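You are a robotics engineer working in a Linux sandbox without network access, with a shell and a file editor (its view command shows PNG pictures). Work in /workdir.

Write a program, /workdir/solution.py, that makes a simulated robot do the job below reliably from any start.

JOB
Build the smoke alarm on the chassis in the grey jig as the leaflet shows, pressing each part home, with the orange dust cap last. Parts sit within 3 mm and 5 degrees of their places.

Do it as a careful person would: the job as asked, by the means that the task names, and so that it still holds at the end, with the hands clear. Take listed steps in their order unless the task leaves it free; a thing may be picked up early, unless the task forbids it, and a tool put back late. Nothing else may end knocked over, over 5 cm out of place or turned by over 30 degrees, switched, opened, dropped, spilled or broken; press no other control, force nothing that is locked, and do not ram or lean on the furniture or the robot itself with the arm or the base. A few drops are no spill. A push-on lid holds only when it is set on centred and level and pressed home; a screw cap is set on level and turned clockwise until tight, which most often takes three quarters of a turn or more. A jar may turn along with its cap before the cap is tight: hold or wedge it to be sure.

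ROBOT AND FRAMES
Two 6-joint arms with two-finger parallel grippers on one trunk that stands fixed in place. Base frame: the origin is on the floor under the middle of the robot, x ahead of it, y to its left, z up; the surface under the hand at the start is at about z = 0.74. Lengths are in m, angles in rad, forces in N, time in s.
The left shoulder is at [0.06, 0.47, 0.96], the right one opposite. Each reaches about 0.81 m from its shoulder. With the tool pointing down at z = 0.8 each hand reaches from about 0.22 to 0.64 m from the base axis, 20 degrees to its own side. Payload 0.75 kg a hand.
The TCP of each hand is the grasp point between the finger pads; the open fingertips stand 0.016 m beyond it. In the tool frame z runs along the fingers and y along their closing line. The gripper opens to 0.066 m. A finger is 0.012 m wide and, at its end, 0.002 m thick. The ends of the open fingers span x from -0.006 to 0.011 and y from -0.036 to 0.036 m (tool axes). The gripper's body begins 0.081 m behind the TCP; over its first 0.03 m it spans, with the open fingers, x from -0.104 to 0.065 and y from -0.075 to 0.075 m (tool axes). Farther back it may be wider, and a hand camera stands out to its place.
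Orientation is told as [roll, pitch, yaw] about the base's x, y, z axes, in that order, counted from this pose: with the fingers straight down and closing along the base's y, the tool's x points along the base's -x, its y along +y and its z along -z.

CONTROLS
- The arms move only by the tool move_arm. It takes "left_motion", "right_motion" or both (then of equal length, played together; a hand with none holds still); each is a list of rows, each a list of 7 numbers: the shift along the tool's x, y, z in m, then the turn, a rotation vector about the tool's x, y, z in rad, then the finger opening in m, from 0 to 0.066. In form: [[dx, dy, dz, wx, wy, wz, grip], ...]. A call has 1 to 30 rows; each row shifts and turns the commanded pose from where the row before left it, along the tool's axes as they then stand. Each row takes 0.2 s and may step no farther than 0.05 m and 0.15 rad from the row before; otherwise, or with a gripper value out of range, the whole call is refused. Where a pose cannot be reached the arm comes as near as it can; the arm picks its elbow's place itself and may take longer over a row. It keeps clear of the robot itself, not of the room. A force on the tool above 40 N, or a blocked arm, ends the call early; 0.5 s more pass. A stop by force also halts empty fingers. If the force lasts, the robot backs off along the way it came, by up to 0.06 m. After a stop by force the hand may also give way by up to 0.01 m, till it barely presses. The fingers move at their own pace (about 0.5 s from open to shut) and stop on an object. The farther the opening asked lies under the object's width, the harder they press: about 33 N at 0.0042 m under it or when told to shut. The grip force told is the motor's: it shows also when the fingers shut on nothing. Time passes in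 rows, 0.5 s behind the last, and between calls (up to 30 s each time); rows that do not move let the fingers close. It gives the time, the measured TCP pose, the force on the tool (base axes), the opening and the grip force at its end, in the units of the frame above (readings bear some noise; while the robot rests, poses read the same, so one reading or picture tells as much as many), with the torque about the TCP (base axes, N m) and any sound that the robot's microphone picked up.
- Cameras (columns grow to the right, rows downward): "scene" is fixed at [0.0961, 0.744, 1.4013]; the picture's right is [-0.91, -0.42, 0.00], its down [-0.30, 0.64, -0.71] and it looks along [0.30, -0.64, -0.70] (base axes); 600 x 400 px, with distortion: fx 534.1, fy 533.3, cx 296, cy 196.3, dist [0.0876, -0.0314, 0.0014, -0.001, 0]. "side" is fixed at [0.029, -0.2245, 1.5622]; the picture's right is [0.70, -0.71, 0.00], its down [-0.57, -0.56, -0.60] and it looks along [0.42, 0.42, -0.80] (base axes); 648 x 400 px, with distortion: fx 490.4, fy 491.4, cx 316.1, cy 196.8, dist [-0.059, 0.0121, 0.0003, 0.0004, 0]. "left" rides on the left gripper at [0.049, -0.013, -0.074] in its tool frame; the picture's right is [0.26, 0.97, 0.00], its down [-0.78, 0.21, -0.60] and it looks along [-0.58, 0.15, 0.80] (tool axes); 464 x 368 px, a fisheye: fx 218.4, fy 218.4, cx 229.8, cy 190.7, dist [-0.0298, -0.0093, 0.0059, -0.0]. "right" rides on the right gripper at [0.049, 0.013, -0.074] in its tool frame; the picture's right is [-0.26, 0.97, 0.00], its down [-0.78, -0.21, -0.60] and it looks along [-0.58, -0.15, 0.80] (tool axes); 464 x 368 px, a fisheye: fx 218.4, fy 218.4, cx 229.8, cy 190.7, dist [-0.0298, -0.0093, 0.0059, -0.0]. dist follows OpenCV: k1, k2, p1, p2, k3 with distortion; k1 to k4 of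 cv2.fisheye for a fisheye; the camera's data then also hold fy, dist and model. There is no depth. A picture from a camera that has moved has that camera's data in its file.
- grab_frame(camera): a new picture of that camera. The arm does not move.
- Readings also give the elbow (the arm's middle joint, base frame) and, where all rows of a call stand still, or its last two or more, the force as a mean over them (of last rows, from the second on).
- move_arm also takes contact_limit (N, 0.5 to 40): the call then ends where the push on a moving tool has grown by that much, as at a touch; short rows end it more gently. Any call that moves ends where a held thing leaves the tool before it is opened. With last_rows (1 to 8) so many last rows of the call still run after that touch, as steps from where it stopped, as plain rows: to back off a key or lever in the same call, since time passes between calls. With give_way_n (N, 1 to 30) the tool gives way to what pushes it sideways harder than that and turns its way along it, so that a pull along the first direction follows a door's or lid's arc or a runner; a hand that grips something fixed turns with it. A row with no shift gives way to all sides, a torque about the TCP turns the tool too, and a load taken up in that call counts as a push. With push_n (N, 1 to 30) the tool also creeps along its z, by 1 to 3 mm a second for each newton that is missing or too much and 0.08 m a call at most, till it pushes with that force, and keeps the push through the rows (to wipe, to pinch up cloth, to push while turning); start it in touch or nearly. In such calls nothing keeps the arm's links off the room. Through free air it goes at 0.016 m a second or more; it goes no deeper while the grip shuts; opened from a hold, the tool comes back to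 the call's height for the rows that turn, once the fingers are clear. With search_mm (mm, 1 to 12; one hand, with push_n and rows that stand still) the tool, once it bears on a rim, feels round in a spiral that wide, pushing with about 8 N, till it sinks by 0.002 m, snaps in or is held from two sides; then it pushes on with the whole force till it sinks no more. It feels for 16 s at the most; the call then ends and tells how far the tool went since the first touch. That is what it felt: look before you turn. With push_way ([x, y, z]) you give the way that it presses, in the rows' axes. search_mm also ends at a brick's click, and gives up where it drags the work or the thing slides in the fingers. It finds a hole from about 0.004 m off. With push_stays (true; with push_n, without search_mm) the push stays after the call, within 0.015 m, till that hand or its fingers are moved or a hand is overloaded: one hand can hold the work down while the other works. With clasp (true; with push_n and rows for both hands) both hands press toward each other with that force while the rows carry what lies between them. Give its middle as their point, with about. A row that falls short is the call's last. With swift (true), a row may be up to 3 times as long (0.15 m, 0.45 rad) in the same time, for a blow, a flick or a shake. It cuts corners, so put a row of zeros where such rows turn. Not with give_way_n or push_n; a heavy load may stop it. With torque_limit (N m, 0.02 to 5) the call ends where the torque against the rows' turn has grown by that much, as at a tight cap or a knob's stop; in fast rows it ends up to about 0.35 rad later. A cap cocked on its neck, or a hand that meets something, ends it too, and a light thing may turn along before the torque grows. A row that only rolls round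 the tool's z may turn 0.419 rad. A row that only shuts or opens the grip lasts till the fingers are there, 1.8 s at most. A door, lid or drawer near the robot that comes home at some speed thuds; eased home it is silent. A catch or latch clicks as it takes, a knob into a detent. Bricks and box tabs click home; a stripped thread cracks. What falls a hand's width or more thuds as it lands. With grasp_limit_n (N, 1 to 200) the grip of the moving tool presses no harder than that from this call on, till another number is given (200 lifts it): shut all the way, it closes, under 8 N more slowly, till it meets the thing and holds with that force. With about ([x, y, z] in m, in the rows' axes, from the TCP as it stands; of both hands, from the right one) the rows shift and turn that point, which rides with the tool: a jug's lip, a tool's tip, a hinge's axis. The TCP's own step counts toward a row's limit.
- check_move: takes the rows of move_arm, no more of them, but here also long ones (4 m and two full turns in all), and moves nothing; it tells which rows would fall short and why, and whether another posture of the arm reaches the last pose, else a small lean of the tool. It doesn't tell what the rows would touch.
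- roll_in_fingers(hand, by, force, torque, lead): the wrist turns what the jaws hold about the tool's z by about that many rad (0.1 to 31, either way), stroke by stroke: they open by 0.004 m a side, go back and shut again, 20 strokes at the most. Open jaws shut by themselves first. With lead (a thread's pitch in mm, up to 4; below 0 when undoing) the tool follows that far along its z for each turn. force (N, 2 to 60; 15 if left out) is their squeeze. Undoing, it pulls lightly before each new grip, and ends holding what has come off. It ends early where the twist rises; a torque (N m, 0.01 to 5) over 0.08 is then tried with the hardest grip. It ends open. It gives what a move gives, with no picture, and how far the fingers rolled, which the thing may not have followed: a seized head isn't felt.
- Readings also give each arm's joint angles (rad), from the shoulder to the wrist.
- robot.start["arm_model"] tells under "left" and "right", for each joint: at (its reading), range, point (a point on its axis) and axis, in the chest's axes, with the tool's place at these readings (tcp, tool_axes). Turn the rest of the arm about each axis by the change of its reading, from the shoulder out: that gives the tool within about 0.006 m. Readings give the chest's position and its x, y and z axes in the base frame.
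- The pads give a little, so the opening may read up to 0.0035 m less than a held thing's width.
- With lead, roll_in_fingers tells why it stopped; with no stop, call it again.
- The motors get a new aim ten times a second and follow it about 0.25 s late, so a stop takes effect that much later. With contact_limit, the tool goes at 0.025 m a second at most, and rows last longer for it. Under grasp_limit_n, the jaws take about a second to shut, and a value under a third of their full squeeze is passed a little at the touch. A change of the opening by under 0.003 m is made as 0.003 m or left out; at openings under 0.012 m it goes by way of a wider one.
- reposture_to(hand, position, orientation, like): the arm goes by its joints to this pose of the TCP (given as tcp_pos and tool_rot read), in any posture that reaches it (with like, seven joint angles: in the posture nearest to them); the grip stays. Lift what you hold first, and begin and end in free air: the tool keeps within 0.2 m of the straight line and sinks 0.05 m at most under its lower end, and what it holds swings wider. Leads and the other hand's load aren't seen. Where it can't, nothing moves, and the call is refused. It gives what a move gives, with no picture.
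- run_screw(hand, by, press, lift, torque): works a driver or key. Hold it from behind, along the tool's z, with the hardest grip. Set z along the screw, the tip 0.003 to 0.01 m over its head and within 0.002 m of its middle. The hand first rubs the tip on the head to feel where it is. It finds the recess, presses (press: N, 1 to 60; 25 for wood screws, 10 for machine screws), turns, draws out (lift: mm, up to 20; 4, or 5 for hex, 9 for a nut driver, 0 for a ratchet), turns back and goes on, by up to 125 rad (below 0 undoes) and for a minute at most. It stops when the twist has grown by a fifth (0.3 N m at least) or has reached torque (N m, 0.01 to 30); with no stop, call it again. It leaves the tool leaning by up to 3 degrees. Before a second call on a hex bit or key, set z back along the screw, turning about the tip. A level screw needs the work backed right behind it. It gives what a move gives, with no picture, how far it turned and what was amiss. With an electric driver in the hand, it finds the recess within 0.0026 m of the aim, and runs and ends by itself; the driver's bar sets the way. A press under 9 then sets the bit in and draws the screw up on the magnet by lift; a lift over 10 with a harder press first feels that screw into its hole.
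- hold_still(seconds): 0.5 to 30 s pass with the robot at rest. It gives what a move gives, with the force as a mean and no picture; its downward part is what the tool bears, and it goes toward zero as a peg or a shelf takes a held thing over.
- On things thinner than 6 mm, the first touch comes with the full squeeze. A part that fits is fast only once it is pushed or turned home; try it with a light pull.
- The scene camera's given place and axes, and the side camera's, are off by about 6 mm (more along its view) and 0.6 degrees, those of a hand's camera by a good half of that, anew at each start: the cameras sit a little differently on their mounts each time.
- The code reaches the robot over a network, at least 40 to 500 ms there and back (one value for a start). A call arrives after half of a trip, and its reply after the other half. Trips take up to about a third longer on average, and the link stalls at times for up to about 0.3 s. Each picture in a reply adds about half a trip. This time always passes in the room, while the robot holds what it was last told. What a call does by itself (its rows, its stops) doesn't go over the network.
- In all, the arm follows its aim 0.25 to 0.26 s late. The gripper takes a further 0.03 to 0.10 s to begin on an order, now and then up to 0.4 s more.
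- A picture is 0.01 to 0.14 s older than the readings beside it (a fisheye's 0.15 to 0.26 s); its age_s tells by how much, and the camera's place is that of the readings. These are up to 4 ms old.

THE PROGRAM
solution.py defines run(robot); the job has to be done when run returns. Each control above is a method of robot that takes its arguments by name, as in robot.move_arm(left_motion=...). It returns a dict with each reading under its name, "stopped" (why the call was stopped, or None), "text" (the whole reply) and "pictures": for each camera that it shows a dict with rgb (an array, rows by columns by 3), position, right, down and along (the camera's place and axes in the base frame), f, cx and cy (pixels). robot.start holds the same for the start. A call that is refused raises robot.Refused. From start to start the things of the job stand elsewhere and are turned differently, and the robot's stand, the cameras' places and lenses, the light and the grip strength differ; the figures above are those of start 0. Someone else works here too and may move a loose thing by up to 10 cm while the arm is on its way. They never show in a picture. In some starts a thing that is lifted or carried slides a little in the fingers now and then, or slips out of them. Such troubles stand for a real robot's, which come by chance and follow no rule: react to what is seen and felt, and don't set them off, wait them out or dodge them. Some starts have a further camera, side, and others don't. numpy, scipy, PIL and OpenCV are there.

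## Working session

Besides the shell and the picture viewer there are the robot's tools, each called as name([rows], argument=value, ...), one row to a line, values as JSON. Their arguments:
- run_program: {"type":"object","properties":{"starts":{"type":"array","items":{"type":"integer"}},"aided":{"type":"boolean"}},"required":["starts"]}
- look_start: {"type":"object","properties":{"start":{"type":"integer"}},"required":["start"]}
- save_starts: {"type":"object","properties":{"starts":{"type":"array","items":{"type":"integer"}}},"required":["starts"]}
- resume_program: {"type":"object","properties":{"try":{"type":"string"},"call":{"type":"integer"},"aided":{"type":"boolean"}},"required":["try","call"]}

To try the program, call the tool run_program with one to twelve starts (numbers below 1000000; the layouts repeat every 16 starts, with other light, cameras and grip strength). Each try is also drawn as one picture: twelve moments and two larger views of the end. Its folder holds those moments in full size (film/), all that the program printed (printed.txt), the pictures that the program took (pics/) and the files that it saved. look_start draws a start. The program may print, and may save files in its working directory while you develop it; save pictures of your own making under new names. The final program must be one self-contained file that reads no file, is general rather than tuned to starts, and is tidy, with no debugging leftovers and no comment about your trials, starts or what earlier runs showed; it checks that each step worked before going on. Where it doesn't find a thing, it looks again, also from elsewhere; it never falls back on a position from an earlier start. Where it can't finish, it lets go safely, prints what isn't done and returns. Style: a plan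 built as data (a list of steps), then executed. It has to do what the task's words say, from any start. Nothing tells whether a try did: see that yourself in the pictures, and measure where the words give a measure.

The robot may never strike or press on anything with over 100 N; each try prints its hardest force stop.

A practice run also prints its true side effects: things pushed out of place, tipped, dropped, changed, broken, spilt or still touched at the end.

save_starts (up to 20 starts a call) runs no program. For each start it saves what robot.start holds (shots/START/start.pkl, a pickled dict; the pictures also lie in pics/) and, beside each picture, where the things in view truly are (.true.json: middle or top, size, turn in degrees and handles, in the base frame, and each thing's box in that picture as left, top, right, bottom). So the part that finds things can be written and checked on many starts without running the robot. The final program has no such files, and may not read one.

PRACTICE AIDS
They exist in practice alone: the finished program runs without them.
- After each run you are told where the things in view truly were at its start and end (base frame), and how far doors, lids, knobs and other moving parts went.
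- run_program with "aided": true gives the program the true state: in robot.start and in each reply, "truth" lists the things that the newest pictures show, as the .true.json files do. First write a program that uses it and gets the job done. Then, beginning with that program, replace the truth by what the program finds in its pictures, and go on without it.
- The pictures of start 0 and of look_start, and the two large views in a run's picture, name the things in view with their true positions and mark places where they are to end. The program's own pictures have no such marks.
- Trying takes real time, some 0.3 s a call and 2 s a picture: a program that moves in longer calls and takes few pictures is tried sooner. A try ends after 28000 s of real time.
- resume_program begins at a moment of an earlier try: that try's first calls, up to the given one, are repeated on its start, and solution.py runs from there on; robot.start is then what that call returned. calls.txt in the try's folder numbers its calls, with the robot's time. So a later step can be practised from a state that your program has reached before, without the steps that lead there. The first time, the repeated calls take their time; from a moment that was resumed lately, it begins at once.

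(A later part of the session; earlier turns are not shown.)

```bash
cd /workdir && cat src/e_hand.py src/f_planner.py
```

```text
from d_world import *  # dev

# ---------------------------------------------------------------- arms

TIPS = frame(p=(0.0025, 0, 0.016))
STIFFNESS = np.array([43.0, 265, 227, 10, 37, 10])
ARM_DOUBT = np.r_[[0.04] * 6, [0.002, 0.002, 0.002, 0.004, 0.004, 0.004], [0.006] * 3, [0.002] * 3, [0.004] * 3]
ZEROS, PLAY, BASE_SHIFT, LENS_SHIFT, LENS_TURN = slice(6), slice(6, 12), slice(12, 15), slice(15, 18), slice(18, 21)


class Setback(Exception):
    """Something did not go as planned; the step is taken up again."""


def lead(q, heading):
    """How far the command has to lie from the joints to outweigh gravity, and friction along the heading."""
    elbow = UPPER_ARM @ ry(q[1])[0]
    hand = 0.8 * FOREARM * np.sin(q[1] + q[2]) + 0.06
    sag = np.array([0, 0.005 + 0.0275 * (elbow + hand), 0.03 * hand, 0, 0, 0])
    return (np.array([4.0, 0, 0, 2.5, 2, 4]) * 1e-3 + 0.7 * sag) * heading - sag


class Hand:
    """One arm with its gripper and camera. Its frame lies between the fingertips.

    The errors are those of the joints' zeros, the joints' play, the base's place and the camera's mount.
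    """

    def __init__(self, robot, belief, side):
        self.robot, self.belief, self.side = robot, belief, side
        self.errors = np.zeros(len(ARM_DOUBT))
        belief.join(self, np.diag(ARM_DOUBT ** 2))
        self.grip, self.held, self.pinch, self.snapped = OPEN, None, None, False
        self.stopped = None
        self.read(robot.start)
        self.command = self.joints + lead(self.joints, 0)
        self.mount, self.looks = inv(forward(side, self.joints)) @ View(robot.start["pictures"][side]).stated, 1
        self.fingers = Thing(belief, Kind("fingers", finger_solids(OPEN)))
        self.fingers.put(inv(self.mount) @ TIPS, spread(3 * MM, 0.4), self)
        self.last_seen_at = self.joints

    def read(self, reply):
        R = Rotation.from_euler("xyz", reply[self.side + "_tool_rot"]).as_matrix() @ DOWN
        self.joints = inverse(self.side, frame(R, reply[self.side + "_tcp_pos"]))[0]
        self.gap = reply[self.side + "_finger_gap"]
        self.force = np.array(reply[self.side + "_ft_force"])
        self.listen(reply)

    def listen(self, reply):
        self.snapped |= any(sound in str(reply.get("heard")) for sound in ("snap", "click"))

    def correct(self, change):
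        self.errors = self.errors + change

    def lens_on_tool(self, errors):
        return self.mount @ frame(expm(errors[LENS_TURN]), errors[LENS_SHIFT])

    def camera(self, joints=None, errors=None):
        joints = self.joints if joints is None else joints
        errors = self.errors if errors is None else errors
        tool = forward(self.side, joints + errors[ZEROS] + errors[PLAY])
        return shifted(tool @ self.lens_on_tool(errors), errors[BASE_SHIFT])

    def pose(self, joints=None):
        return self.camera(joints) @ self.fingers.pose

    def solve(self, T):
        """The joint readings at which the hand is at T, and the reach that this takes."""
        tool = shifted(T @ inv(self.lens_on_tool(self.errors) @ self.fingers.pose), -self.errors[BASE_SHIFT])
        joints, reach = inverse(self.side, tool, 0.599)
        return joints - self.errors[ZEROS] - self.errors[PLAY], reach

    def strain(self, T, spare=0.0):
        """A cost for the posture at T: infinite without that much reach to spare, and high near the limits."""
        q, reach = self.solve(T)
        q = np.moveaxis(q, -1, 0)
        ahead = T[..., 0, 3] - (WRIST_TO_TCP + TIPS[2, 3]) * T[..., 0, 2] - spare
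        allowed = ((reach < 0.596 - spare) & (reach > 0.24 + spare) & (q[1] < 1.205 - 3 * spare) & (ahead > 0.215)
                   & (np.abs(q[3]) < 2.1 - 10 * spare) & (np.abs(q[4] - 1.15) < 1 - 6 * spare)
                   & (np.abs(q[5]) < 3 - 10 * spare))
        cost = (np.maximum(reach - 0.565, 0) / 0.018) ** 2 + (np.maximum(0.33 - reach, 0) / 0.06) ** 2
        cost += (np.maximum(q[1] - 1.1, 0) / 0.04) ** 2 + (np.maximum(0.5 - q[4], 0) / 0.25) ** 2
        cost += 0.05 * q[5] ** 2 + 0.2 * q[3] ** 2
        return np.where(allowed, cost, np.inf)

    def look(self):
        self.listen(reply := self.robot.grab_frame(camera=self.side))
        picture = reply["pictures"][self.side]
        self.looks += 1
        mount, pivot = inv(forward(self.side, self.joints)) @ View(picture).stated, self.mount[:3, 3]
        self.mount = moved(self.mount, step_to(mount, self.mount, pivot) / self.looks, pivot)
        view = View(picture, self)
        kept = 0.85 * np.exp(-np.abs(view.joints - self.last_seen_at).sum() / 0.7)
        play = np.arange(self.slot.start, self.slot.stop)[PLAY]
        self.errors[PLAY] *= kept
        self.belief.covariance[play] *= kept
        self.belief.covariance[:, play] *= kept
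        self.belief.covariance[play, play] += (1 - kept ** 2) * ARM_DOUBT[PLAY] ** 2
        self.joints = self.last_seen_at = view.joints
        self.fingers.solids = view.fingers
        trace_view(view)  # dev
        return view

    def find_fingers(self, view):
        """Shifts the model of the fingers until it covers the dark part of the picture."""
        grey = view.rgb.max(-1)
        dark = np.where(grey < 0.45 * np.percentile(grey[view.lens.clear], 75), 1, -2) * view.lens.clear

        def overlap(pose):
            return dark[Canvas(view, (0, 0, *view.lens.size), 1).draw([(view.fingers, pose)]).face > 0].sum()

        pose = stated = inv(self.mount) @ TIPS
        for stride in np.array([5, 4, 3, 3, 2, 2, 1, 1]) * MM:
            for axis in pose[:3, :3].T:
                pose = max((shifted(pose, axis * stride * way) for way in (0, -1, 1)), key=overlap)
        self.fingers.put(pose, spread(2 * MM, 0.4), self)
        self.errors[LENS_SHIFT] = stated[:3, 3] - pose[:3, 3]

    def follow(self, path, still=1, free=True):
        """Plays a path of joint readings. In free air, what a joint is left short of is learnt."""
        commands, at, heading = [self.command], self.joints, np.zeros(6)
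        for q in path:
            moving = np.abs(q - at) > 6e-4
            heading, at = np.where(moving, np.sign(q - at), heading), np.where(moving, q, at)
            commands.append(np.where(moving, q + lead(q, heading), commands[-1]))
        before = self.joints
        ran = self.play(commands[1:] + commands[-1:] * still)
        ran = ran and not (free and norm(self.force) > 27)
        if free and ran:
            share = 1.0 if norm(at - before) > 0.15 else 0.6
            self.command = self.command + share * np.abs(heading) * (self.joints - at)
        trace_move(self, before, path, commands, heading, not ran, free)  # dev
        if free and not ran:
            raise Setback(self.stopped or "a hand did not get where it was sent")

    def play(self, commands, **options):
        """Sends joint commands as rows; tells whether they all ran."""
        rows = []
        for a, b in zip([self.command] + commands, commands):
            for pieces in itertools.count(1):
                poses = [forward(self.side, q) for q in np.linspace(a, b, pieces + 1)]
                steps = [inv(A) @ B for A, B in zip(poses, poses[1:])]
                steps = np.array([np.r_[step[:3, 3], logm(step[:3, :3])] for step in steps])
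                if norm(steps[:, :3]).max() < 0.049 and norm(steps[:, 3:]).max() < 0.148:
                    break
            rows += [[*map(float, step), self.grip] for step in steps]
        for first in range(0, len(rows), 30):
            try:
                reply = self.robot.move_arm(**{self.side + "_motion": rows[first:first + 30]}, **options)
            except self.robot.Refused as refusal:
                raise Setback(f"a move was refused: {refusal}") from refusal
            self.read(reply)
            trace_reply(reply)  # dev
            self.stopped = reply["stopped"]
            if reply["stopped"] or "out of reach" in reply["text"]:
                self.command = self.joints + (0 if reply["stopped"] else lead(self.joints, 0))
                return False
        self.command = commands[-1]
        return True

    def line(self, start, goal, stride):
        """Joint readings that take the tips along a straight line while the wrist turns evenly."""
        a, b = self.pose(start), goal
        end = self.solve(goal)[0]
        count = int(max(norm(b[:3, 3] - a[:3, 3]) / stride, norm(end - start) / 0.135)) + 1
        path = []
        for share in np.arange(1, count + 1) / count:
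            q = start + share * (end - start)
            on_line = frame(self.pose(q)[:3, :3], a[:3, 3] + share * (b[:3, 3] - a[:3, 3]))
            bent, reach = self.solve(on_line)
            path.append(bent if 0.25 < reach < 0.598 and np.abs(bent - q).max() < 0.4 else q)
        return path

    def go(self, *poses, stride=0.035, **options):
        path = [self.joints]
        for T in poses:
            path += self.line(path[-1], T, stride)
        if norm(self.pose(path[-2])[:3, 3] - poses[-1][:3, 3]) > 0.008 or norm(path[-1] - path[-2]) > 0.04:
            path[-1:] = [path[-2] + share * (path[-1] - path[-2]) for share in (0.65, 0.92, 1)]
        self.follow(path[1:], **options)

    def lag(self):
        return forward(self.side, self.command)[:3, 3] - forward(self.side, self.joints)[:3, 3]

    def lower(self, aim, tolerance, gate=0.0, point=(0, 0, 0), radius=0.0, watch=None):
        """Creeps down to the pose that aim gives, or until the hand is held up.

        The point has to be in line within the tolerance as it passes the gate, a height over the aim, and less
        so above and below it. The joints stick and jump, so the steps are small and the wrist alone steers.
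        """
        start = self.lag()
        for count in range(70):
            if watch and count % 2:
                watch()
            pivot, lag = apply(self.pose(), point), self.lag() - start
            error = step_to(aim(), self.pose(), pivot)
            height, off = -error[2], norm(error[[0, 1, 5]] * (1, 1, radius))
            allowed = tolerance * (1 + count / 40) + 0.15 * abs(height - gate)
            trace("    creep", count, (-error[:3] / MM).round(1), error[5] / DEG, "lag", (lag / MM).round(1), self.force)  # dev
            if (height < 0.5 * MM and off < allowed) or lag[2] < -8 * MM or norm(lag[:2]) > 12 * MM:
                break
            sink = min(np.clip(0.25 * abs(height - gate), MM, 3 * MM), height + 0.3 * MM) * (off < allowed)
            command = inverse(self.side, raised(forward(self.side, self.command), -sink))[0]
            if off > 0.6 * (allowed if height < gate else tolerance):
                wrist = jacobian(self.pose, self.joints, pivot)[[0, 1, 5], 3:]
                command[3:] += 0.5 * np.linalg.solve(wrist.T @ wrist + 1e-3 * np.eye(3), wrist.T @ error[[0, 1, 5]])
            if not self.play([command] * 2):
                raise Setback(self.stopped or "a pose was out of reach")

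    def press(self, force, point=(0, 0, 0)):
        """Pushes down at a point of the hand's frame by commanding the soft joints past it, and eases off."""
        strain = -force * jacobian(self.pose, self.joints, apply(self.pose(), point))[2] / STIFFNESS
        end = self.joints + lead(self.joints, np.tanh(strain / 0.01)) + strain
        self.play(list(np.linspace(self.command, end, 9)[1:]) + [end] * 2)
        trace("press", force, self.force)  # dev
        self.relax()

    def relax(self):
        self.play(list(np.linspace(self.command, self.joints + lead(self.joints, 0), 4)[1:]))

    def set_grip(self, opening, **options):
        self.grip = float(np.clip(opening, 0, OPEN))
        self.play([self.command] * 2, **options)

    def grips(self):
        return max(self.pinch.width - self.pinch.give, 1.2 * MM) < self.gap < self.pinch.width + 2.5 * MM

    def check_grip(self):
        if not self.grips():
            raise Setback(f"the {self.held.name} has left the fingers")

    def in_camera(self, covariance, drop=0.0):
        """A covariance in the hand's axes, and a further deviation up or down, in the camera's axes."""
        axes, up = np.kron(np.eye(2), self.fingers.pose[:3, :3]), np.r_[self.camera()[2, :3], 0, 0, 0]
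        return axes @ covariance @ axes.T + np.outer(up, up) * drop ** 2

    def take(self, part):
        """Notes the part as held: the pads have squared it and pushed it to their middle."""
        pose, closing = inv(self.pose()) @ part.pose, np.eye(3)[1]
        across = pose[:3, self.pinch.axis]
        if self.pinch.round:
            across = closing - pose[:3, 2] * pose[1, 2]
        pinched = apply(pose, self.pinch.point)
        pose = moved(pose, np.r_[0, -pinched[1], 0, logm(swing(across * np.sign(across[1]), closing))], pinched)
        part.put(self.fingers.pose @ pose, self.in_camera(spread([MM, 0.4 * MM, MM], [1.5, 3, 1.5])), self)
        self.held = part

    def let_go(self, covariance):
        part, self.held = self.held, None
        part.put(part.world_pose(), covariance)

    def in_hand(self):
        return inv(self.fingers.pose) @ self.held.pose

    def pose_for(self, target):
        """Where the hand has to be for what it holds to be at the target."""
        return target @ inv(self.in_hand())
from e_hand import *  # dev

# ---------------------------------------------------------------- room for the hands, and grasps

AREA = np.array([[0.1, -0.7], [1.0, 0.7]])


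def finger_cloud(opening):
    """Points on the outside of the fingers, in the hand's frame."""
    sections = [(0, -5, 5, 2), (-7, -7.5, 6.5, 4.2), (-15, -10.2, 8.2, 6.6), (-25, -13.7, 10.3, 9.8),
                (-38, -18.2, 13, 13.8), (-54, -24, 16.4, 18.8), (-70, -29.7, 24.7, 24)]
    return np.array([(x, side * (opening / MM / 2 - 0.096 * z + out), z) for z, x0, x1, thick in sections
                     for x in (x0, (x0 + x1) / 2, x1) for out in (0, thick) for side in (-1, 1)]) * MM


BODY_CLOUD = np.array(
    [(x, y, z) for z in (-97, -127) for x in (-106, -65, -22, 20, 62) for y in (-75, -37, 0, 37, 75)]
    + [(x, y, -82) for x in (35, 60) for y in (-25, 25)]
    + [(x, y, z) for z in (-170, -215, -250) for x in (-40, 40) for y in (-40, 40)]) * MM


class Relief:
    """The height of what stands on the table, millimetre by millimetre."""

    def __init__(self, ground, things):
        self.fine = ground.copy()
        for thing in things:
            for solid in thing.kind.solids:
                points = apply(thing.pose, solid.points)
                cells = np.round((points[:, 1::-1] - AREA[0, ::-1]) / MM).astype(np.int32)
                x, y, width, height = cv2.boundingRect(cells)
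                patch = self.fine[max(y, 0):y + height, max(x, 0):x + width]
                mask = np.zeros(patch.shape, np.float32)
                if mask.size:
                    cv2.fillConvexPoly(mask, cv2.convexHull(cells) - (max(x, 0), max(y, 0)), points[:, 2].max())
                    np.maximum(patch, mask, out=patch)
        self.grown = {}

    def height(self, points, margin):
        """The greatest height within the margin, in mm, of each point."""
        if margin not in self.grown:
            kernel = disc(margin) if margin < 8 else np.ones((2 * margin + 1,) * 2, np.uint8)
            self.grown[margin] = cv2.dilate(self.fine, kernel)
        cells = np.clip(((points[..., :2] - AREA[0]) / MM + 0.5).astype(int), 0, np.array(self.fine.shape) - 1)
        return self.grown[margin][cells[..., 0], cells[..., 1]]

    def clearance(self, poses, cloud, margin):
        """How far the cloud stays above everything, for each pose."""
        points = cloud @ np.swapaxes(poses[..., :3, :3], -1, -2) + poses[..., None, :3, 3]
        return (points[..., 2] - self.height(points, margin)).min(-1)


def bare_table():
    return np.full(np.round((AREA[1] - AREA[0]) / MM).astype(int), TABLE, np.float32)


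def lean_of(poses):
    return np.arccos(np.clip(-poses[..., 2, 2], -1, 1))


def posture_cost(hand, poses, relief, opening, spare=0.0):
    """What it costs to have the hand at each pose; infinite where it cannot be."""
    cost = np.full(poses.shape[:-2], np.inf)
    steep = lean_of(poses) < 58 * DEG
    cost[steep] = hand.strain(poses[steep], spare)
    able = np.isfinite(cost)
    poses, fingers = poses[able], finger_cloud(opening)
    room = np.where(relief.clearance(poses, BODY_CLOUD, 22) < 4 * MM, np.inf, 0)
    for margin, least, penalty in ((1, 0.4 * MM, 60), (3, 0.4 * MM, 2), (6, 0.4 * MM, 0.7), (1, 2 * MM, 0.5)):
        room += penalty * (relief.clearance(poses, fingers, margin) < least)
    room[(fingers @ poses[:, 2, :3].T + poses[:, 2, 3]).min(0) < TABLE + 0.4 * MM] = np.inf
    sight = np.arccos(-poses[:, 2, :3] @ [-0.5, 0, 0.866])
    cost[able] += room + (lean_of(poses) / (30 * DEG)) ** 2 + (np.maximum(sight - 45 * DEG, 0) / (30 * DEG)) ** 2
    return cost


def fitting_cost(hand, poses, relief, pinch, lean, spare=0.0):
    """The same at a seat, where the hand opens little and should not lean by more than that."""
    cost = posture_cost(hand, poses, relief, pinch.width + RELEASE, spare)
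    return 2 * cost + 0.8 * np.maximum(lean_of(poses) - lean, 0) / DEG


RELEASE = 8 * MM
SPARE = 10 * MM


class Grasps:
    """The hand poses of one pinch in the part's frame. Those of one column are all one to a round part."""

    def __init__(self, kind, pinch):
        self.kind, self.pinch = kind, pinch
        spins = np.arange(0, 360, 15 if pinch.round else 180)
        leans = np.arange(-180, 180, 7.5) if len(kind.rests) > 1 else np.arange(-45, 46, 7.5)
        depths = np.array([2.5, 0, -2][:2 + kind.slender]) * MM
        spin, lean, depth = np.meshgrid(spins * DEG, leans * DEG, depths, indexing="ij")
        R = swing(np.eye(3)[1], np.eye(3)[pinch.axis]) @ rz(spin) @ ry(lean) @ DOWN
        shape = (len(spins), -1) if kind.round and pinch.round else (1, -1)
        self.poses = frame(R, pinch.point + depth[..., None] * R[..., 2]).reshape(*shape, 4, 4)
        self.shallow = 0.08 * (depths[0] - depth).reshape(shape) ** 2 / MM ** 2

    def taking(self, hands, part_poses, relief):
        """Costs by part pose, hand, row and column."""
        poses = np.array(part_poses)[:, None, None] @ self.poses
        costs = [posture_cost(hand, poses, relief, self.pinch.opening, SPARE / 2) for hand in hands]
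        return np.stack(costs, 1) + self.shallow

    def fitting(self, hands, seat, relief, lean):
        poses = (seat[None] if self.kind.round else self.kind.alike(seat))[:, None, None] @ self.poses
        return np.stack([fitting_cost(hand, poses, relief, self.pinch, lean, SPARE).min((0, 1)) for hand in hands])


@dataclass
class Transfer:
    """One pick: which hand takes the part how, and where it goes if that is not yet its seat."""
    hand: Hand
    pinch: Pinch
    grasp: np.ndarray
    stop: np.ndarray = None


def plan_transfer(hands, thing, seat, lean, stops, relief, shunned):
    """The first transfer of the cheapest chain that brings the thing to its seat by way of the stops.

    A small part may also be taken askew, as it turns square between the pads.
    """
    sets = [Grasps(thing.kind, pinch) for pinch in thing.kind.pinches]
    twists = np.array([0, -12, 12, -24, 24] if thing.kind.radius < 0.02 else [0])
    skewed = np.array([moved(thing.pose, np.r_[0, 0, 0, twist * DEG * UP], thing.middle) for twist in twists])
    starts = [grasps.taking(hands, skewed, relief) + (twists.reshape(-1, 1, 1, 1) / 8) ** 2 for grasps in sets]
    for (grasps, start), tried in itertools.product(zip(sets, starts), shunned):
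        likeness = np.einsum("...ij,ij", (thing.pose @ grasps.poses)[..., :3, :3], tried[:3, :3])
        start += 4 * (likeness > 1 + 2 * np.cos(25 * DEG))
    start = np.concatenate([start.min((0, 2)) for start in starts], -1)
    onward = np.concatenate([grasps.fitting(hands, seat, relief, lean) for grasps in sets], -1)
    via, regrasp = np.full(onward.shape, -1), 30 if thing.kind.slender else 7
    if not (start + onward).min() < regrasp + 3 and len(stops):
        between = np.array([np.concatenate([grasps.taking(hands, [stop], relief).min((0, 2)) for grasps in sets], -1)
                            for stop in stops])
        for _ in range(3):
            through = between + (between + onward).min((1, 2))[:, None, None] + regrasp
            via = np.where(through.min(0) < onward, through.argmin(0), via)
            onward = np.minimum(through.min(0), onward)
    total = start + onward
    if not np.isfinite(total.min()):
        return None
    hand, column = np.unravel_index(total.argmin(), total.shape)
    stop = stops[via[hand, column]] if via[hand, column] >= 0 else None
    trace("plan", thing.name, hands[hand].side, "cost", total.min(), start[hand, column], "via", stop is not None and apply(stop, thing.kind.middle) / MM)  # dev
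    for grasps, start in zip(sets, starts):
        if column < start.shape[3]:
            twist, row = np.unravel_index(start[:, hand, :, column].argmin(), start.shape[::2])
            _T.twist = twists[twist]  # dev
            return Transfer(hands[hand], grasps.pinch, inv(thing.pose) @ skewed[twist] @ grasps.poses[row, column], stop)
        column -= start.shape[3]
```

```bash
cd /workdir && cat src/g_survey.py src/h_bench.py src/i_scout.py
```

```text
from f_planner import *  # dev

# ---------------------------------------------------------------- the table from above

PITCH = 2 * MM
GRID = np.stack(np.meshgrid(*[np.arange(low + PITCH / 2, high, PITCH) for low, high in AREA.T], TABLE + 8 * MM,
                            indexing="ij"), -1)[:, :, 0]
OVERHEAD = View({"rgb": np.zeros((160, 160, 3)), "f": 1 / PITCH, "cx": 79.5, "cy": 79.5, "position": (0, 0, TABLE + 1),
                 "right": (0, 1, 0), "down": (1, 0, 0), "along": (0, 0, -1)})


def hues(tones):
    """Tones with their common part, the brightness, played down."""
    return tones - 0.85 * tones.mean(-1, keepdims=True)


def square(side):
    return np.ones((int(side / PITCH) | 1,) * 2, np.uint8)


class Chart:
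    """Pictures of the hands' cameras laid flat on the table and joined."""

    def __init__(self, views):
        self.views, self.weights = views, []
        self.bare = np.zeros(GRID.shape[:2], bool)
        total, summed = np.full(self.bare.shape, 1e-6, np.float32), np.zeros(GRID.shape, np.float32)
        for view in views:
            X = apply(inv(view.camera), GRID)
            pixels = view.lens.project(X).astype(np.float32)
            fingers = Canvas(view, (0, 0, *view.lens.size), 1).draw([(view.fingers, view.hand.fingers.pose)])
            shown = cv2.erode((view.lens.clear & (fingers.face == 0)).astype(np.uint8), disc(5), borderValue=0)
            fade = np.minimum(cv2.distanceTransform(shown, cv2.DIST_L2, 3) / 15, 1)
            layer = cv2.remap(tone(view.rgb), pixels, None, cv2.INTER_LINEAR)
            weight = cv2.remap(fade, pixels, None, cv2.INTER_LINEAR) * (0.3 / norm(X).astype(np.float32)) ** 10
            both = np.minimum(weight, total) > 0.01
            if both.any():
                layer -= np.median(layer[both] - summed[both] / total[both, None], 0)
            summed += layer * weight[..., None]
            total += weight
            self.weights.append(weight)
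            self.bare |= cv2.remap(self.plain(view, shown), pixels, None, cv2.INTER_NEAREST) > 0
        self.seen = total > 1e-3
        self.image = summed / total[..., None]
        self.image[~self.seen] = np.median(self.image[self.seen], 0)

    @staticmethod
    def plain(view, shown):
        """The wide, even stretches of a picture."""
        soft = blur(tone(view.rgb), 1.3)
        slope = norm(np.dstack([cv2.Sobel(soft, -1, 1, 0), cv2.Sobel(soft, -1, 0, 1)])) / 8
        even = (slope < 0.03) & (view.rgb.max(-1) > 50) & (view.rgb.min(-1) < 235)
        even = cv2.erode(even.astype(np.uint8), disc(3)) & shown
        _, labels, stats, _ = cv2.connectedComponentsWithStats(even, connectivity=4)
        return cv2.dilate(even & (stats[:, cv2.CC_STAT_AREA] > 3000)[labels], disc(4))

    def views_of(self, place):
        """The views that show the place, the best first."""
        cell = tuple(np.clip(((place[:2] - AREA[0]) / PITCH).astype(int), 0, np.array(self.bare.shape) - 1))
        order = np.argsort([-weight[cell] for weight in self.weights])
        return [self.views[i] for i in order if self.weights[i][cell] > 1e-3]

    def resemblance(self, kind, poses, sigma):
        """How much each cell looks like the kind from above, pose by pose."""
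        half = int(kind.radius / PITCH + 2 * sigma + 2)
        window = (80 - half, 80 - half, 80 + half, 80 + half)
        disk = cv2.circle(np.zeros((2 * half,) * 2, np.float32), (half, half), half, 1, -1)
        picture = cv2.copyMakeBorder(band(hues(self.image), sigma), half, half - 1, half, half - 1, cv2.BORDER_CONSTANT)
        energy = cv2.matchTemplate((picture * picture).sum(-1), disk, cv2.TM_CCORR)
        for pose in poses:
            canvas = Canvas(OVERHEAD, window, 2).draw([(kind.solids, inv(OVERHEAD.camera) @ pose)])
            cover = canvas.cover()
            outline = cv2.convexHull(cv2.findNonZero((cover > 0.2).astype(np.uint8)))
            lit = (1 - cover) * (1 - 0.35 * blur(cv2.fillConvexPoly(0 * cover, outline, 1), 2))
            match = 0
            for ground in (WOOD, PINK) if kind.radius < 0.04 else (WOOD,):
                model = canvas.image(canvas.dyed(ground)) + lit[..., None] * np.float32(ground)
                model = band(hues(tone(model)), sigma) * disk[..., None]
                both = 2 * cv2.matchTemplate(picture, model, cv2.TM_CCORR) / (energy + (model * model).sum())
                match = np.maximum(match, both)
            yield match * self.seen

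    def candidates(self, kind, odds, count):
        """The places that look most like the kind, weighted by the odds, with their scores."""
        sigma = max(0.9, kind.radius / PITCH / 14)
        best = odds * functools.reduce(np.maximum, self.resemblance(kind, kind.ways_to_rest(step=60), sigma))
        places = []
        for _ in range(count):
            cell = np.unravel_index(best.argmax(), best.shape)
            places.append((float(best[cell]), GRID[cell]))
            best = best * (norm(GRID - GRID[cell]) > max(kind.radius, 0.016))
        return places

    def fixture(self, kind, odds):
        """The score and pose of a wide, flat thing that looks nearly the same from both ends."""
        yaws, scores = np.arange(0, 180, 10) * DEG, []
        for sigma in (kind.radius / PITCH / 14, 1.0):
            maps = odds * np.array(list(self.resemblance(kind, [kind.resting(STANDING, yaw) for yaw in yaws], sigma)))
            index, *cell = np.unravel_index(maps.argmax(), maps.shape)
            yaw, place = yaws[index], GRID[tuple(cell)]
            yaws = yaw + np.add.outer((0, 180), np.arange(-7, 8)).ravel() * DEG
            odds = norm(GRID - place) < 0.02
            scores.append(maps.max())
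        return scores[0], kind.resting(STANDING, yaw, place)


def footprints(things, margin):
    covered = Relief(bare_table(), things).fine[::2, ::2] > TABLE
    return cv2.dilate(covered.astype(np.uint8), disc(margin / PITCH)) > 0


def unknown_heights(explained):
    """Unknown things are taken as 6 cm high and, if they are wide, as rising away from the robot like the leaflet."""
    on_table = np.logical_or.accumulate(explained & (GRID[..., 0] > 0.2))
    unknown = cv2.morphologyEx((on_table & ~explained).astype(np.uint8), cv2.MORPH_OPEN, square(0.03))
    wide = cv2.dilate(cv2.morphologyEx(unknown, cv2.MORPH_OPEN, square(0.15)), square(0.008))
    height = np.maximum(0.06 * unknown, np.minimum(1.4 * PITCH * np.cumsum(wide, 0) * wide, 0.27))
    return TABLE + np.kron(height, np.ones((2, 2))).astype(np.float32)
from g_survey import *  # dev

# ---------------------------------------------------------------- the bench, and moving over it


class Bench:
    """What stands where, and the ways of the hands between it all."""

    def __init__(self, robot, kinds):
        self.belief = Belief()
        self.hands = [Hand(robot, self.belief, side) for side in SIDE]
        self.things = {kind: Thing(self.belief, kind) for kind in (CHASSIS, HOLDER, REST, *kinds)}
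        self.base, self.fixtures = self.things[CHASSIS], [self.things[HOLDER], self.things[REST]]
        self.parts = [self.things[kind] for kind in kinds]
        for fixture in self.fixtures:
            fixture.solids = fixture.solids[1:]
        self.ground = bare_table() + 0.07
        self.open_table = self.explained = None
        self.parked = set()

    def standing(self):
        return [thing for thing in self.things.values() if thing.pose is not None and not thing.holder]

    def near(self, point, distance=0.06):
        """The things that may show beside the point in a picture."""
        return ([thing for thing in self.standing() if norm(thing.middle - point) < distance + thing.kind.radius]
                + [hand.held for hand in self.hands if hand.held])

    def relief(self, without=None):
        return Relief(self.ground, [thing for thing in self.standing() if thing is not without])

    def explain(self, things, margin=0.014):
        """Strikes the things and their shadows off the map of what is unknown."""
        self.explained = self.explained | footprints(things, margin)
        self.ground = unknown_heights(self.explained)

    def clear_along(self, hand, path, relief, margin):
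        poses = np.array([hand.pose(q) for q in path])
        cloud = finger_cloud(hand.gap)
        if hand.held:
            cloud = np.vstack([cloud, apply(hand.in_hand(), hand.held.kind.points)])
        return min(relief.clearance(poses, cloud, margin).min(), relief.clearance(poses, BODY_CLOUD, 20).min())

    def travel(self, hand, goal):
        """Goes up as far as the way needs, across, and down to the goal."""
        for other in self.hands:
            if other is not hand:
                self.park(other)
        self.parked.discard(hand)
        relief, start = self.relief(), hand.pose()
        for height in np.arange(min(start[2, 3], goal[2, 3]), TABLE + 0.25, 0.01):
            first, second = (raised(T, max(height - T[2, 3], 0)) for T in (start, goal))
            begin = hand.solve(first)[0]
            if self.clear_along(hand, [begin] + hand.line(begin, second, 0.012), relief, 15) > 0.016:
                break
        way = [first] * int(first[2, 3] > start[2, 3] + MM) + [second] * int(second[2, 3] > goal[2, 3] + MM)
        hand.go(*way, goal, still=2)

    def park(self, hand):
        if hand not in self.parked:
            start = hand.pose()
            rest = frame(rz(SIDE[hand.side] * 0.3) @ DOWN, (0.33, -SIDE[hand.side] * 0.40, 0.96))
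            hand.go(raised(start, max(TABLE + 0.11 - start[2, 3], 0.002)), rest, still=0)
            self.parked.add(hand)

    def viewpoint(self, hands, point, distance, unlike=()):
        """The best hand and pose to see the point from, along none of the given lines of sight."""
        spin, lean = np.meshgrid(np.arange(0, 360, 15) * DEG, np.arange(-45, 46, 7.5) * DEG)
        R = (rz(spin) @ ry(lean) @ DOWN).reshape(-1, 3, 3)
        poses = frame(R, point - R @ [0.004 + 0.25 * distance, 0, distance])
        relief, options = self.relief(), []
        room = np.minimum(relief.clearance(poses, finger_cloud(OPEN), 15), relief.clearance(poses, BODY_CLOUD, 25))
        for hand in hands:
            sight = point - (poses @ inv(hand.fingers.pose))[:, :3, 3]
            sight /= norm(sight)[:, None]
            cost = hand.strain(poses) + (np.arccos(-sight[:, 2]) / (35 * DEG)) ** 2 + 0.5 * (lean.ravel() / 0.5) ** 2
            cost += 0.4 * norm(hand.solve(poses)[0] - hand.joints) + (hand in self.parked)
            cost[room < 0.014] = np.inf
            for line in unlike:
                cost += 6 * np.maximum(1 - np.arccos(np.clip(sight @ line, -1, 1)) / (40 * DEG), 0)
            options.append((cost.min(), hand, poses[cost.argmin()]))
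        cost, hand, pose = min(options, key=lambda option: option[0])
        if np.isfinite(cost):
            return hand, pose
        if distance > 0.3:
            raise Setback("there is no room to look")
        return self.viewpoint(hands, point, distance + 0.025, unlike)

    def look_at(self, point, distance, hands=None, unlike=()):
        hand, pose = self.viewpoint(hands or self.hands, point, distance, unlike)
        hand.grip = OPEN
        self.travel(hand, pose)
        return hand.look()
from h_bench import *  # dev

# ---------------------------------------------------------------- finding things

SWEEP = [(0.32, 0.36), (0.56, 0.36), (0.56, 0.12), (0.32, 0.12), (0.32, -0.34), (0.56, -0.34), (0.56, -0.11), (0.32, -0.11)]


class Scout(Bench):
    def sweep(self, points, distance):
        """Pictures from above the points, each taken by the hand of its side."""
        views = []
        for x, y in points:
            with contextlib.suppress(Setback):
                views.append(self.look_at(np.array([x, y, TABLE]), distance, [self.hands[int(y < 0)]]))
        if not views:
            raise Setback("the hands could not look about")
        return views

    def survey(self):
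        """Measures the fingers and the arms' errors, and finds everything on the table."""
        for hand in self.hands:
            self.park(hand)
            hand.find_fingers(hand.look())
            for opening in (0.04, 0.02, OPEN):
                hand.set_grip(opening)
                hand.look().observe(hand.fingers, least=0.3)
        views = self.sweep(SWEEP, 0.2)
        chart = Chart(views)
        self.ground = unknown_heights(chart.bare)
        self.explained = chart.bare
        if not any(self.find_chassis(place) for _, place in chart.candidates(CHASSIS, self.ground[::2, ::2] < TABLE + 0.1, 3)):
            raise Setback("the chassis was not found")
        for hand in sorted(self.hands, key=lambda hand: hand in self.parked):
            self.calibrate(hand)
        trace_survey(self, views)  # dev
        self.take_stock(Chart(views))

    def find_chassis(self, place):
        self.base.pose = None
        view = self.look_at(place, 0.16)
        fit = view.recognise(self.base, place, [], 0.05)
        if fit.score > 0.55:
            view.adopt(self.base, fit)
            self.base.rest_on([TABLE], np.inf)
            self.explain([self.base])
        return fit.score > 0.55

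    def calibrate(self, hand):
        """Views of the chassis from several sides tell how far the arm is from its readings."""
        lines, good = [], 0
        for distance in (0.15, 0.11, 0.08, 0.11, 0.13, 0.09):
            view = self.look_at(self.base.middle, distance, [hand], lines)
            lines.append(view.sight(self.base.middle))
            good += view.observe(self.base, least=0.55)
            if good == 4:
                return
        raise Setback(f"the {hand.side} hand's camera did not make out the chassis")

    def odds(self):
        """Where a part may lie: on the table about the chassis, and not on what stands tall."""
        far = np.maximum(norm(GRID - self.base.middle) - 0.35, 0)
        ahead = np.abs(GRID[0, :, 1] - self.base.middle[1]) < 0.3
        edge = np.median(GRID[(self.open_table & (GRID[..., 0] > 0.17)).argmax(0)[ahead], 0, 0])
        return np.exp(-(far / 0.15) ** 2) * (self.ground[::2, ::2] < TABLE + 0.065) * (GRID[..., 0] > edge + 0.008)

    def support(self, kind, place):
        """The height of what a part of that kind would lie on."""
        under = [thing for thing in self.standing() if thing.fitted or thing not in self.parts]
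        offsets = np.random.default_rng(0).normal(0, 0.45 * kind.radius, (200, 2))
        return np.percentile(Relief(bare_table(), under).height(place[:2] + offsets, 0), 60)

    def take_stock(self, chart):
        """Gives each thing the place on the chart that fits it best, the large ones first."""
        self.open_table = self.explained = chart.bare
        self.explain([self.base])
        odds = self.odds()
        for fixture in self.fixtures:
            score, pose = chart.fixture(fixture.kind, odds * ~footprints(self.standing(), 0))
            trace("fixture", fixture.name, score, pose[:2, 3] / MM, np.arctan2(pose[1, 0], pose[0, 0]) / DEG)  # dev
            if score > (0.35 if fixture.kind is HOLDER else 0.48):
                fixture.put(pose, spread(2 * MM, 1))
        for least in (0.22, 0.06):
            for part in sorted((part for part in self.parts if part.pose is None), key=lambda part: -part.kind.radius):
                taken = footprints([thing for thing in self.standing() if thing not in self.fixtures], 0.004)
                found = [(score * fit.proof, view, fit)
                         for score, place in chart.candidates(part.kind, odds * ~taken, 3)
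                         for view in chart.views_of(place)[:2]
                         for fit in [view.recognise(part, place, self.near(place), 0.012, self.support(part.kind, place))]]
                score, view, fit = max(found, key=lambda option: option[0], default=(0, None, None))
                if score > least:
                    view.adopt(part, fit)
                    part.rest_on([self.support(part.kind, part.middle)], np.inf)
                    trace("stock", part.name, score, part.middle / MM)  # dev
        self.explain(self.standing())

    def examine(self, part, place):
        """Takes the part's pose about a place, from two sides; tells whether it is there."""
        kind, distance = part.kind, 0.035 + 0.8 * part.kind.radius
        view = self.look_at(place, distance + 0.015)
        others = [thing for thing in self.near(place) if thing.identified or thing not in self.parts
                  or norm(thing.middle - place) > 0.012]
        self.observe_alarm(view, place)
        support = self.support(kind, place)
        fit = view.recognise(part, place, others, 0.025, support)
        if part.identified and part.pose is not None:
            followed = view.match(part, others)
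            fit = followed if followed.proof > fit.proof - 0.05 else fit
        if fit.proof < 0.25 or fit.outline < 0.5:
            return False
        place = apply(view.camera @ fit.pose, kind.middle)
        for rival in self.parts:
            if not (part.identified or rival.identified or rival is part) and abs(np.log(rival.kind.radius / kind.radius)) < 0.16:
                rival_fit = view.recognise(rival, place, others, 0.003, support)
                if rival_fit.proof > fit.proof + 0.02 and rival_fit.outline > 0.6:
                    if rival_fit.proof > 0.48:
                        part.pose = None if rival.pose is None else kind.resting(kind.rests[0], 0, rival.middle)
                        view.adopt(rival, rival_fit)
                    trace("RIVAL", part.name, fit.proof, rival.name, rival_fit.proof)  # dev
                    return False
        view.adopt(part, fit)
        view = self.look_at(part.middle, distance, [view.hand], [view.sight(part.middle)])
        self.observe_alarm(view, part.middle)
        if not view.observe(part, others):
            return False
        holder = self.things[HOLDER]
        beside = holder.pose is None or Relief(bare_table(), [holder]).height(part.middle, 12) > TABLE
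        if kind.slender:
            part.rest_on([], 25)
        if support < TABLE + 0.016:
            part.rest_on([TABLE, TABLE + 6 * MM][:1 + beside])
        part.identified = True
        self.explain([part], 0.024)
        self.open_table = self.open_table | footprints([part], 0.014)
        trace_truth(self, part)  # dev
        return True

    def observe_alarm(self, view, place):
        """Refines the poses of the chassis and of the large parts on it, if the picture is of that place."""
        if norm(place - self.base.middle) < 0.07:
            covered = self.things[COVER].fitted
            for thing in (self.base, self.things[COVER if covered else BOARD]):
                if thing is self.base or thing.fitted:
                    view.observe(thing, self.near(self.base.middle, 0.03), least=0.4)

    def find(self, part):
        """Looks for the part where it was, then round that place, then all over the table."""
        last = self.base.middle if part.pose is None else part.middle
        if any(part.pose is not None and self.examine(part, part.middle) for _ in range(2)):
            return
        part.pose = None
        around = last[:2] + 0.06 * np.array([(-1, 0), (0.5, 0.87), (0.5, -0.87)])
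        for points, distance in ((around, 0.16), (SWEEP, 0.2), (np.add(SWEEP, (0.04, -0.06)), 0.15)):
            chart = Chart(self.sweep(points, distance))
            others = [thing for thing in self.standing() if thing not in self.fixtures]
            odds = self.odds() * (1 - 0.4 * footprints(others, 0.004))
            for score, place in chart.candidates(part.kind, odds, 3):
                trace("search", part.name, score, place / MM)  # dev
                if score > 0.3 and self.examine(part, place):
                    return
                part.pose = None
        raise Setback(f"the {part.name} was not found")
```

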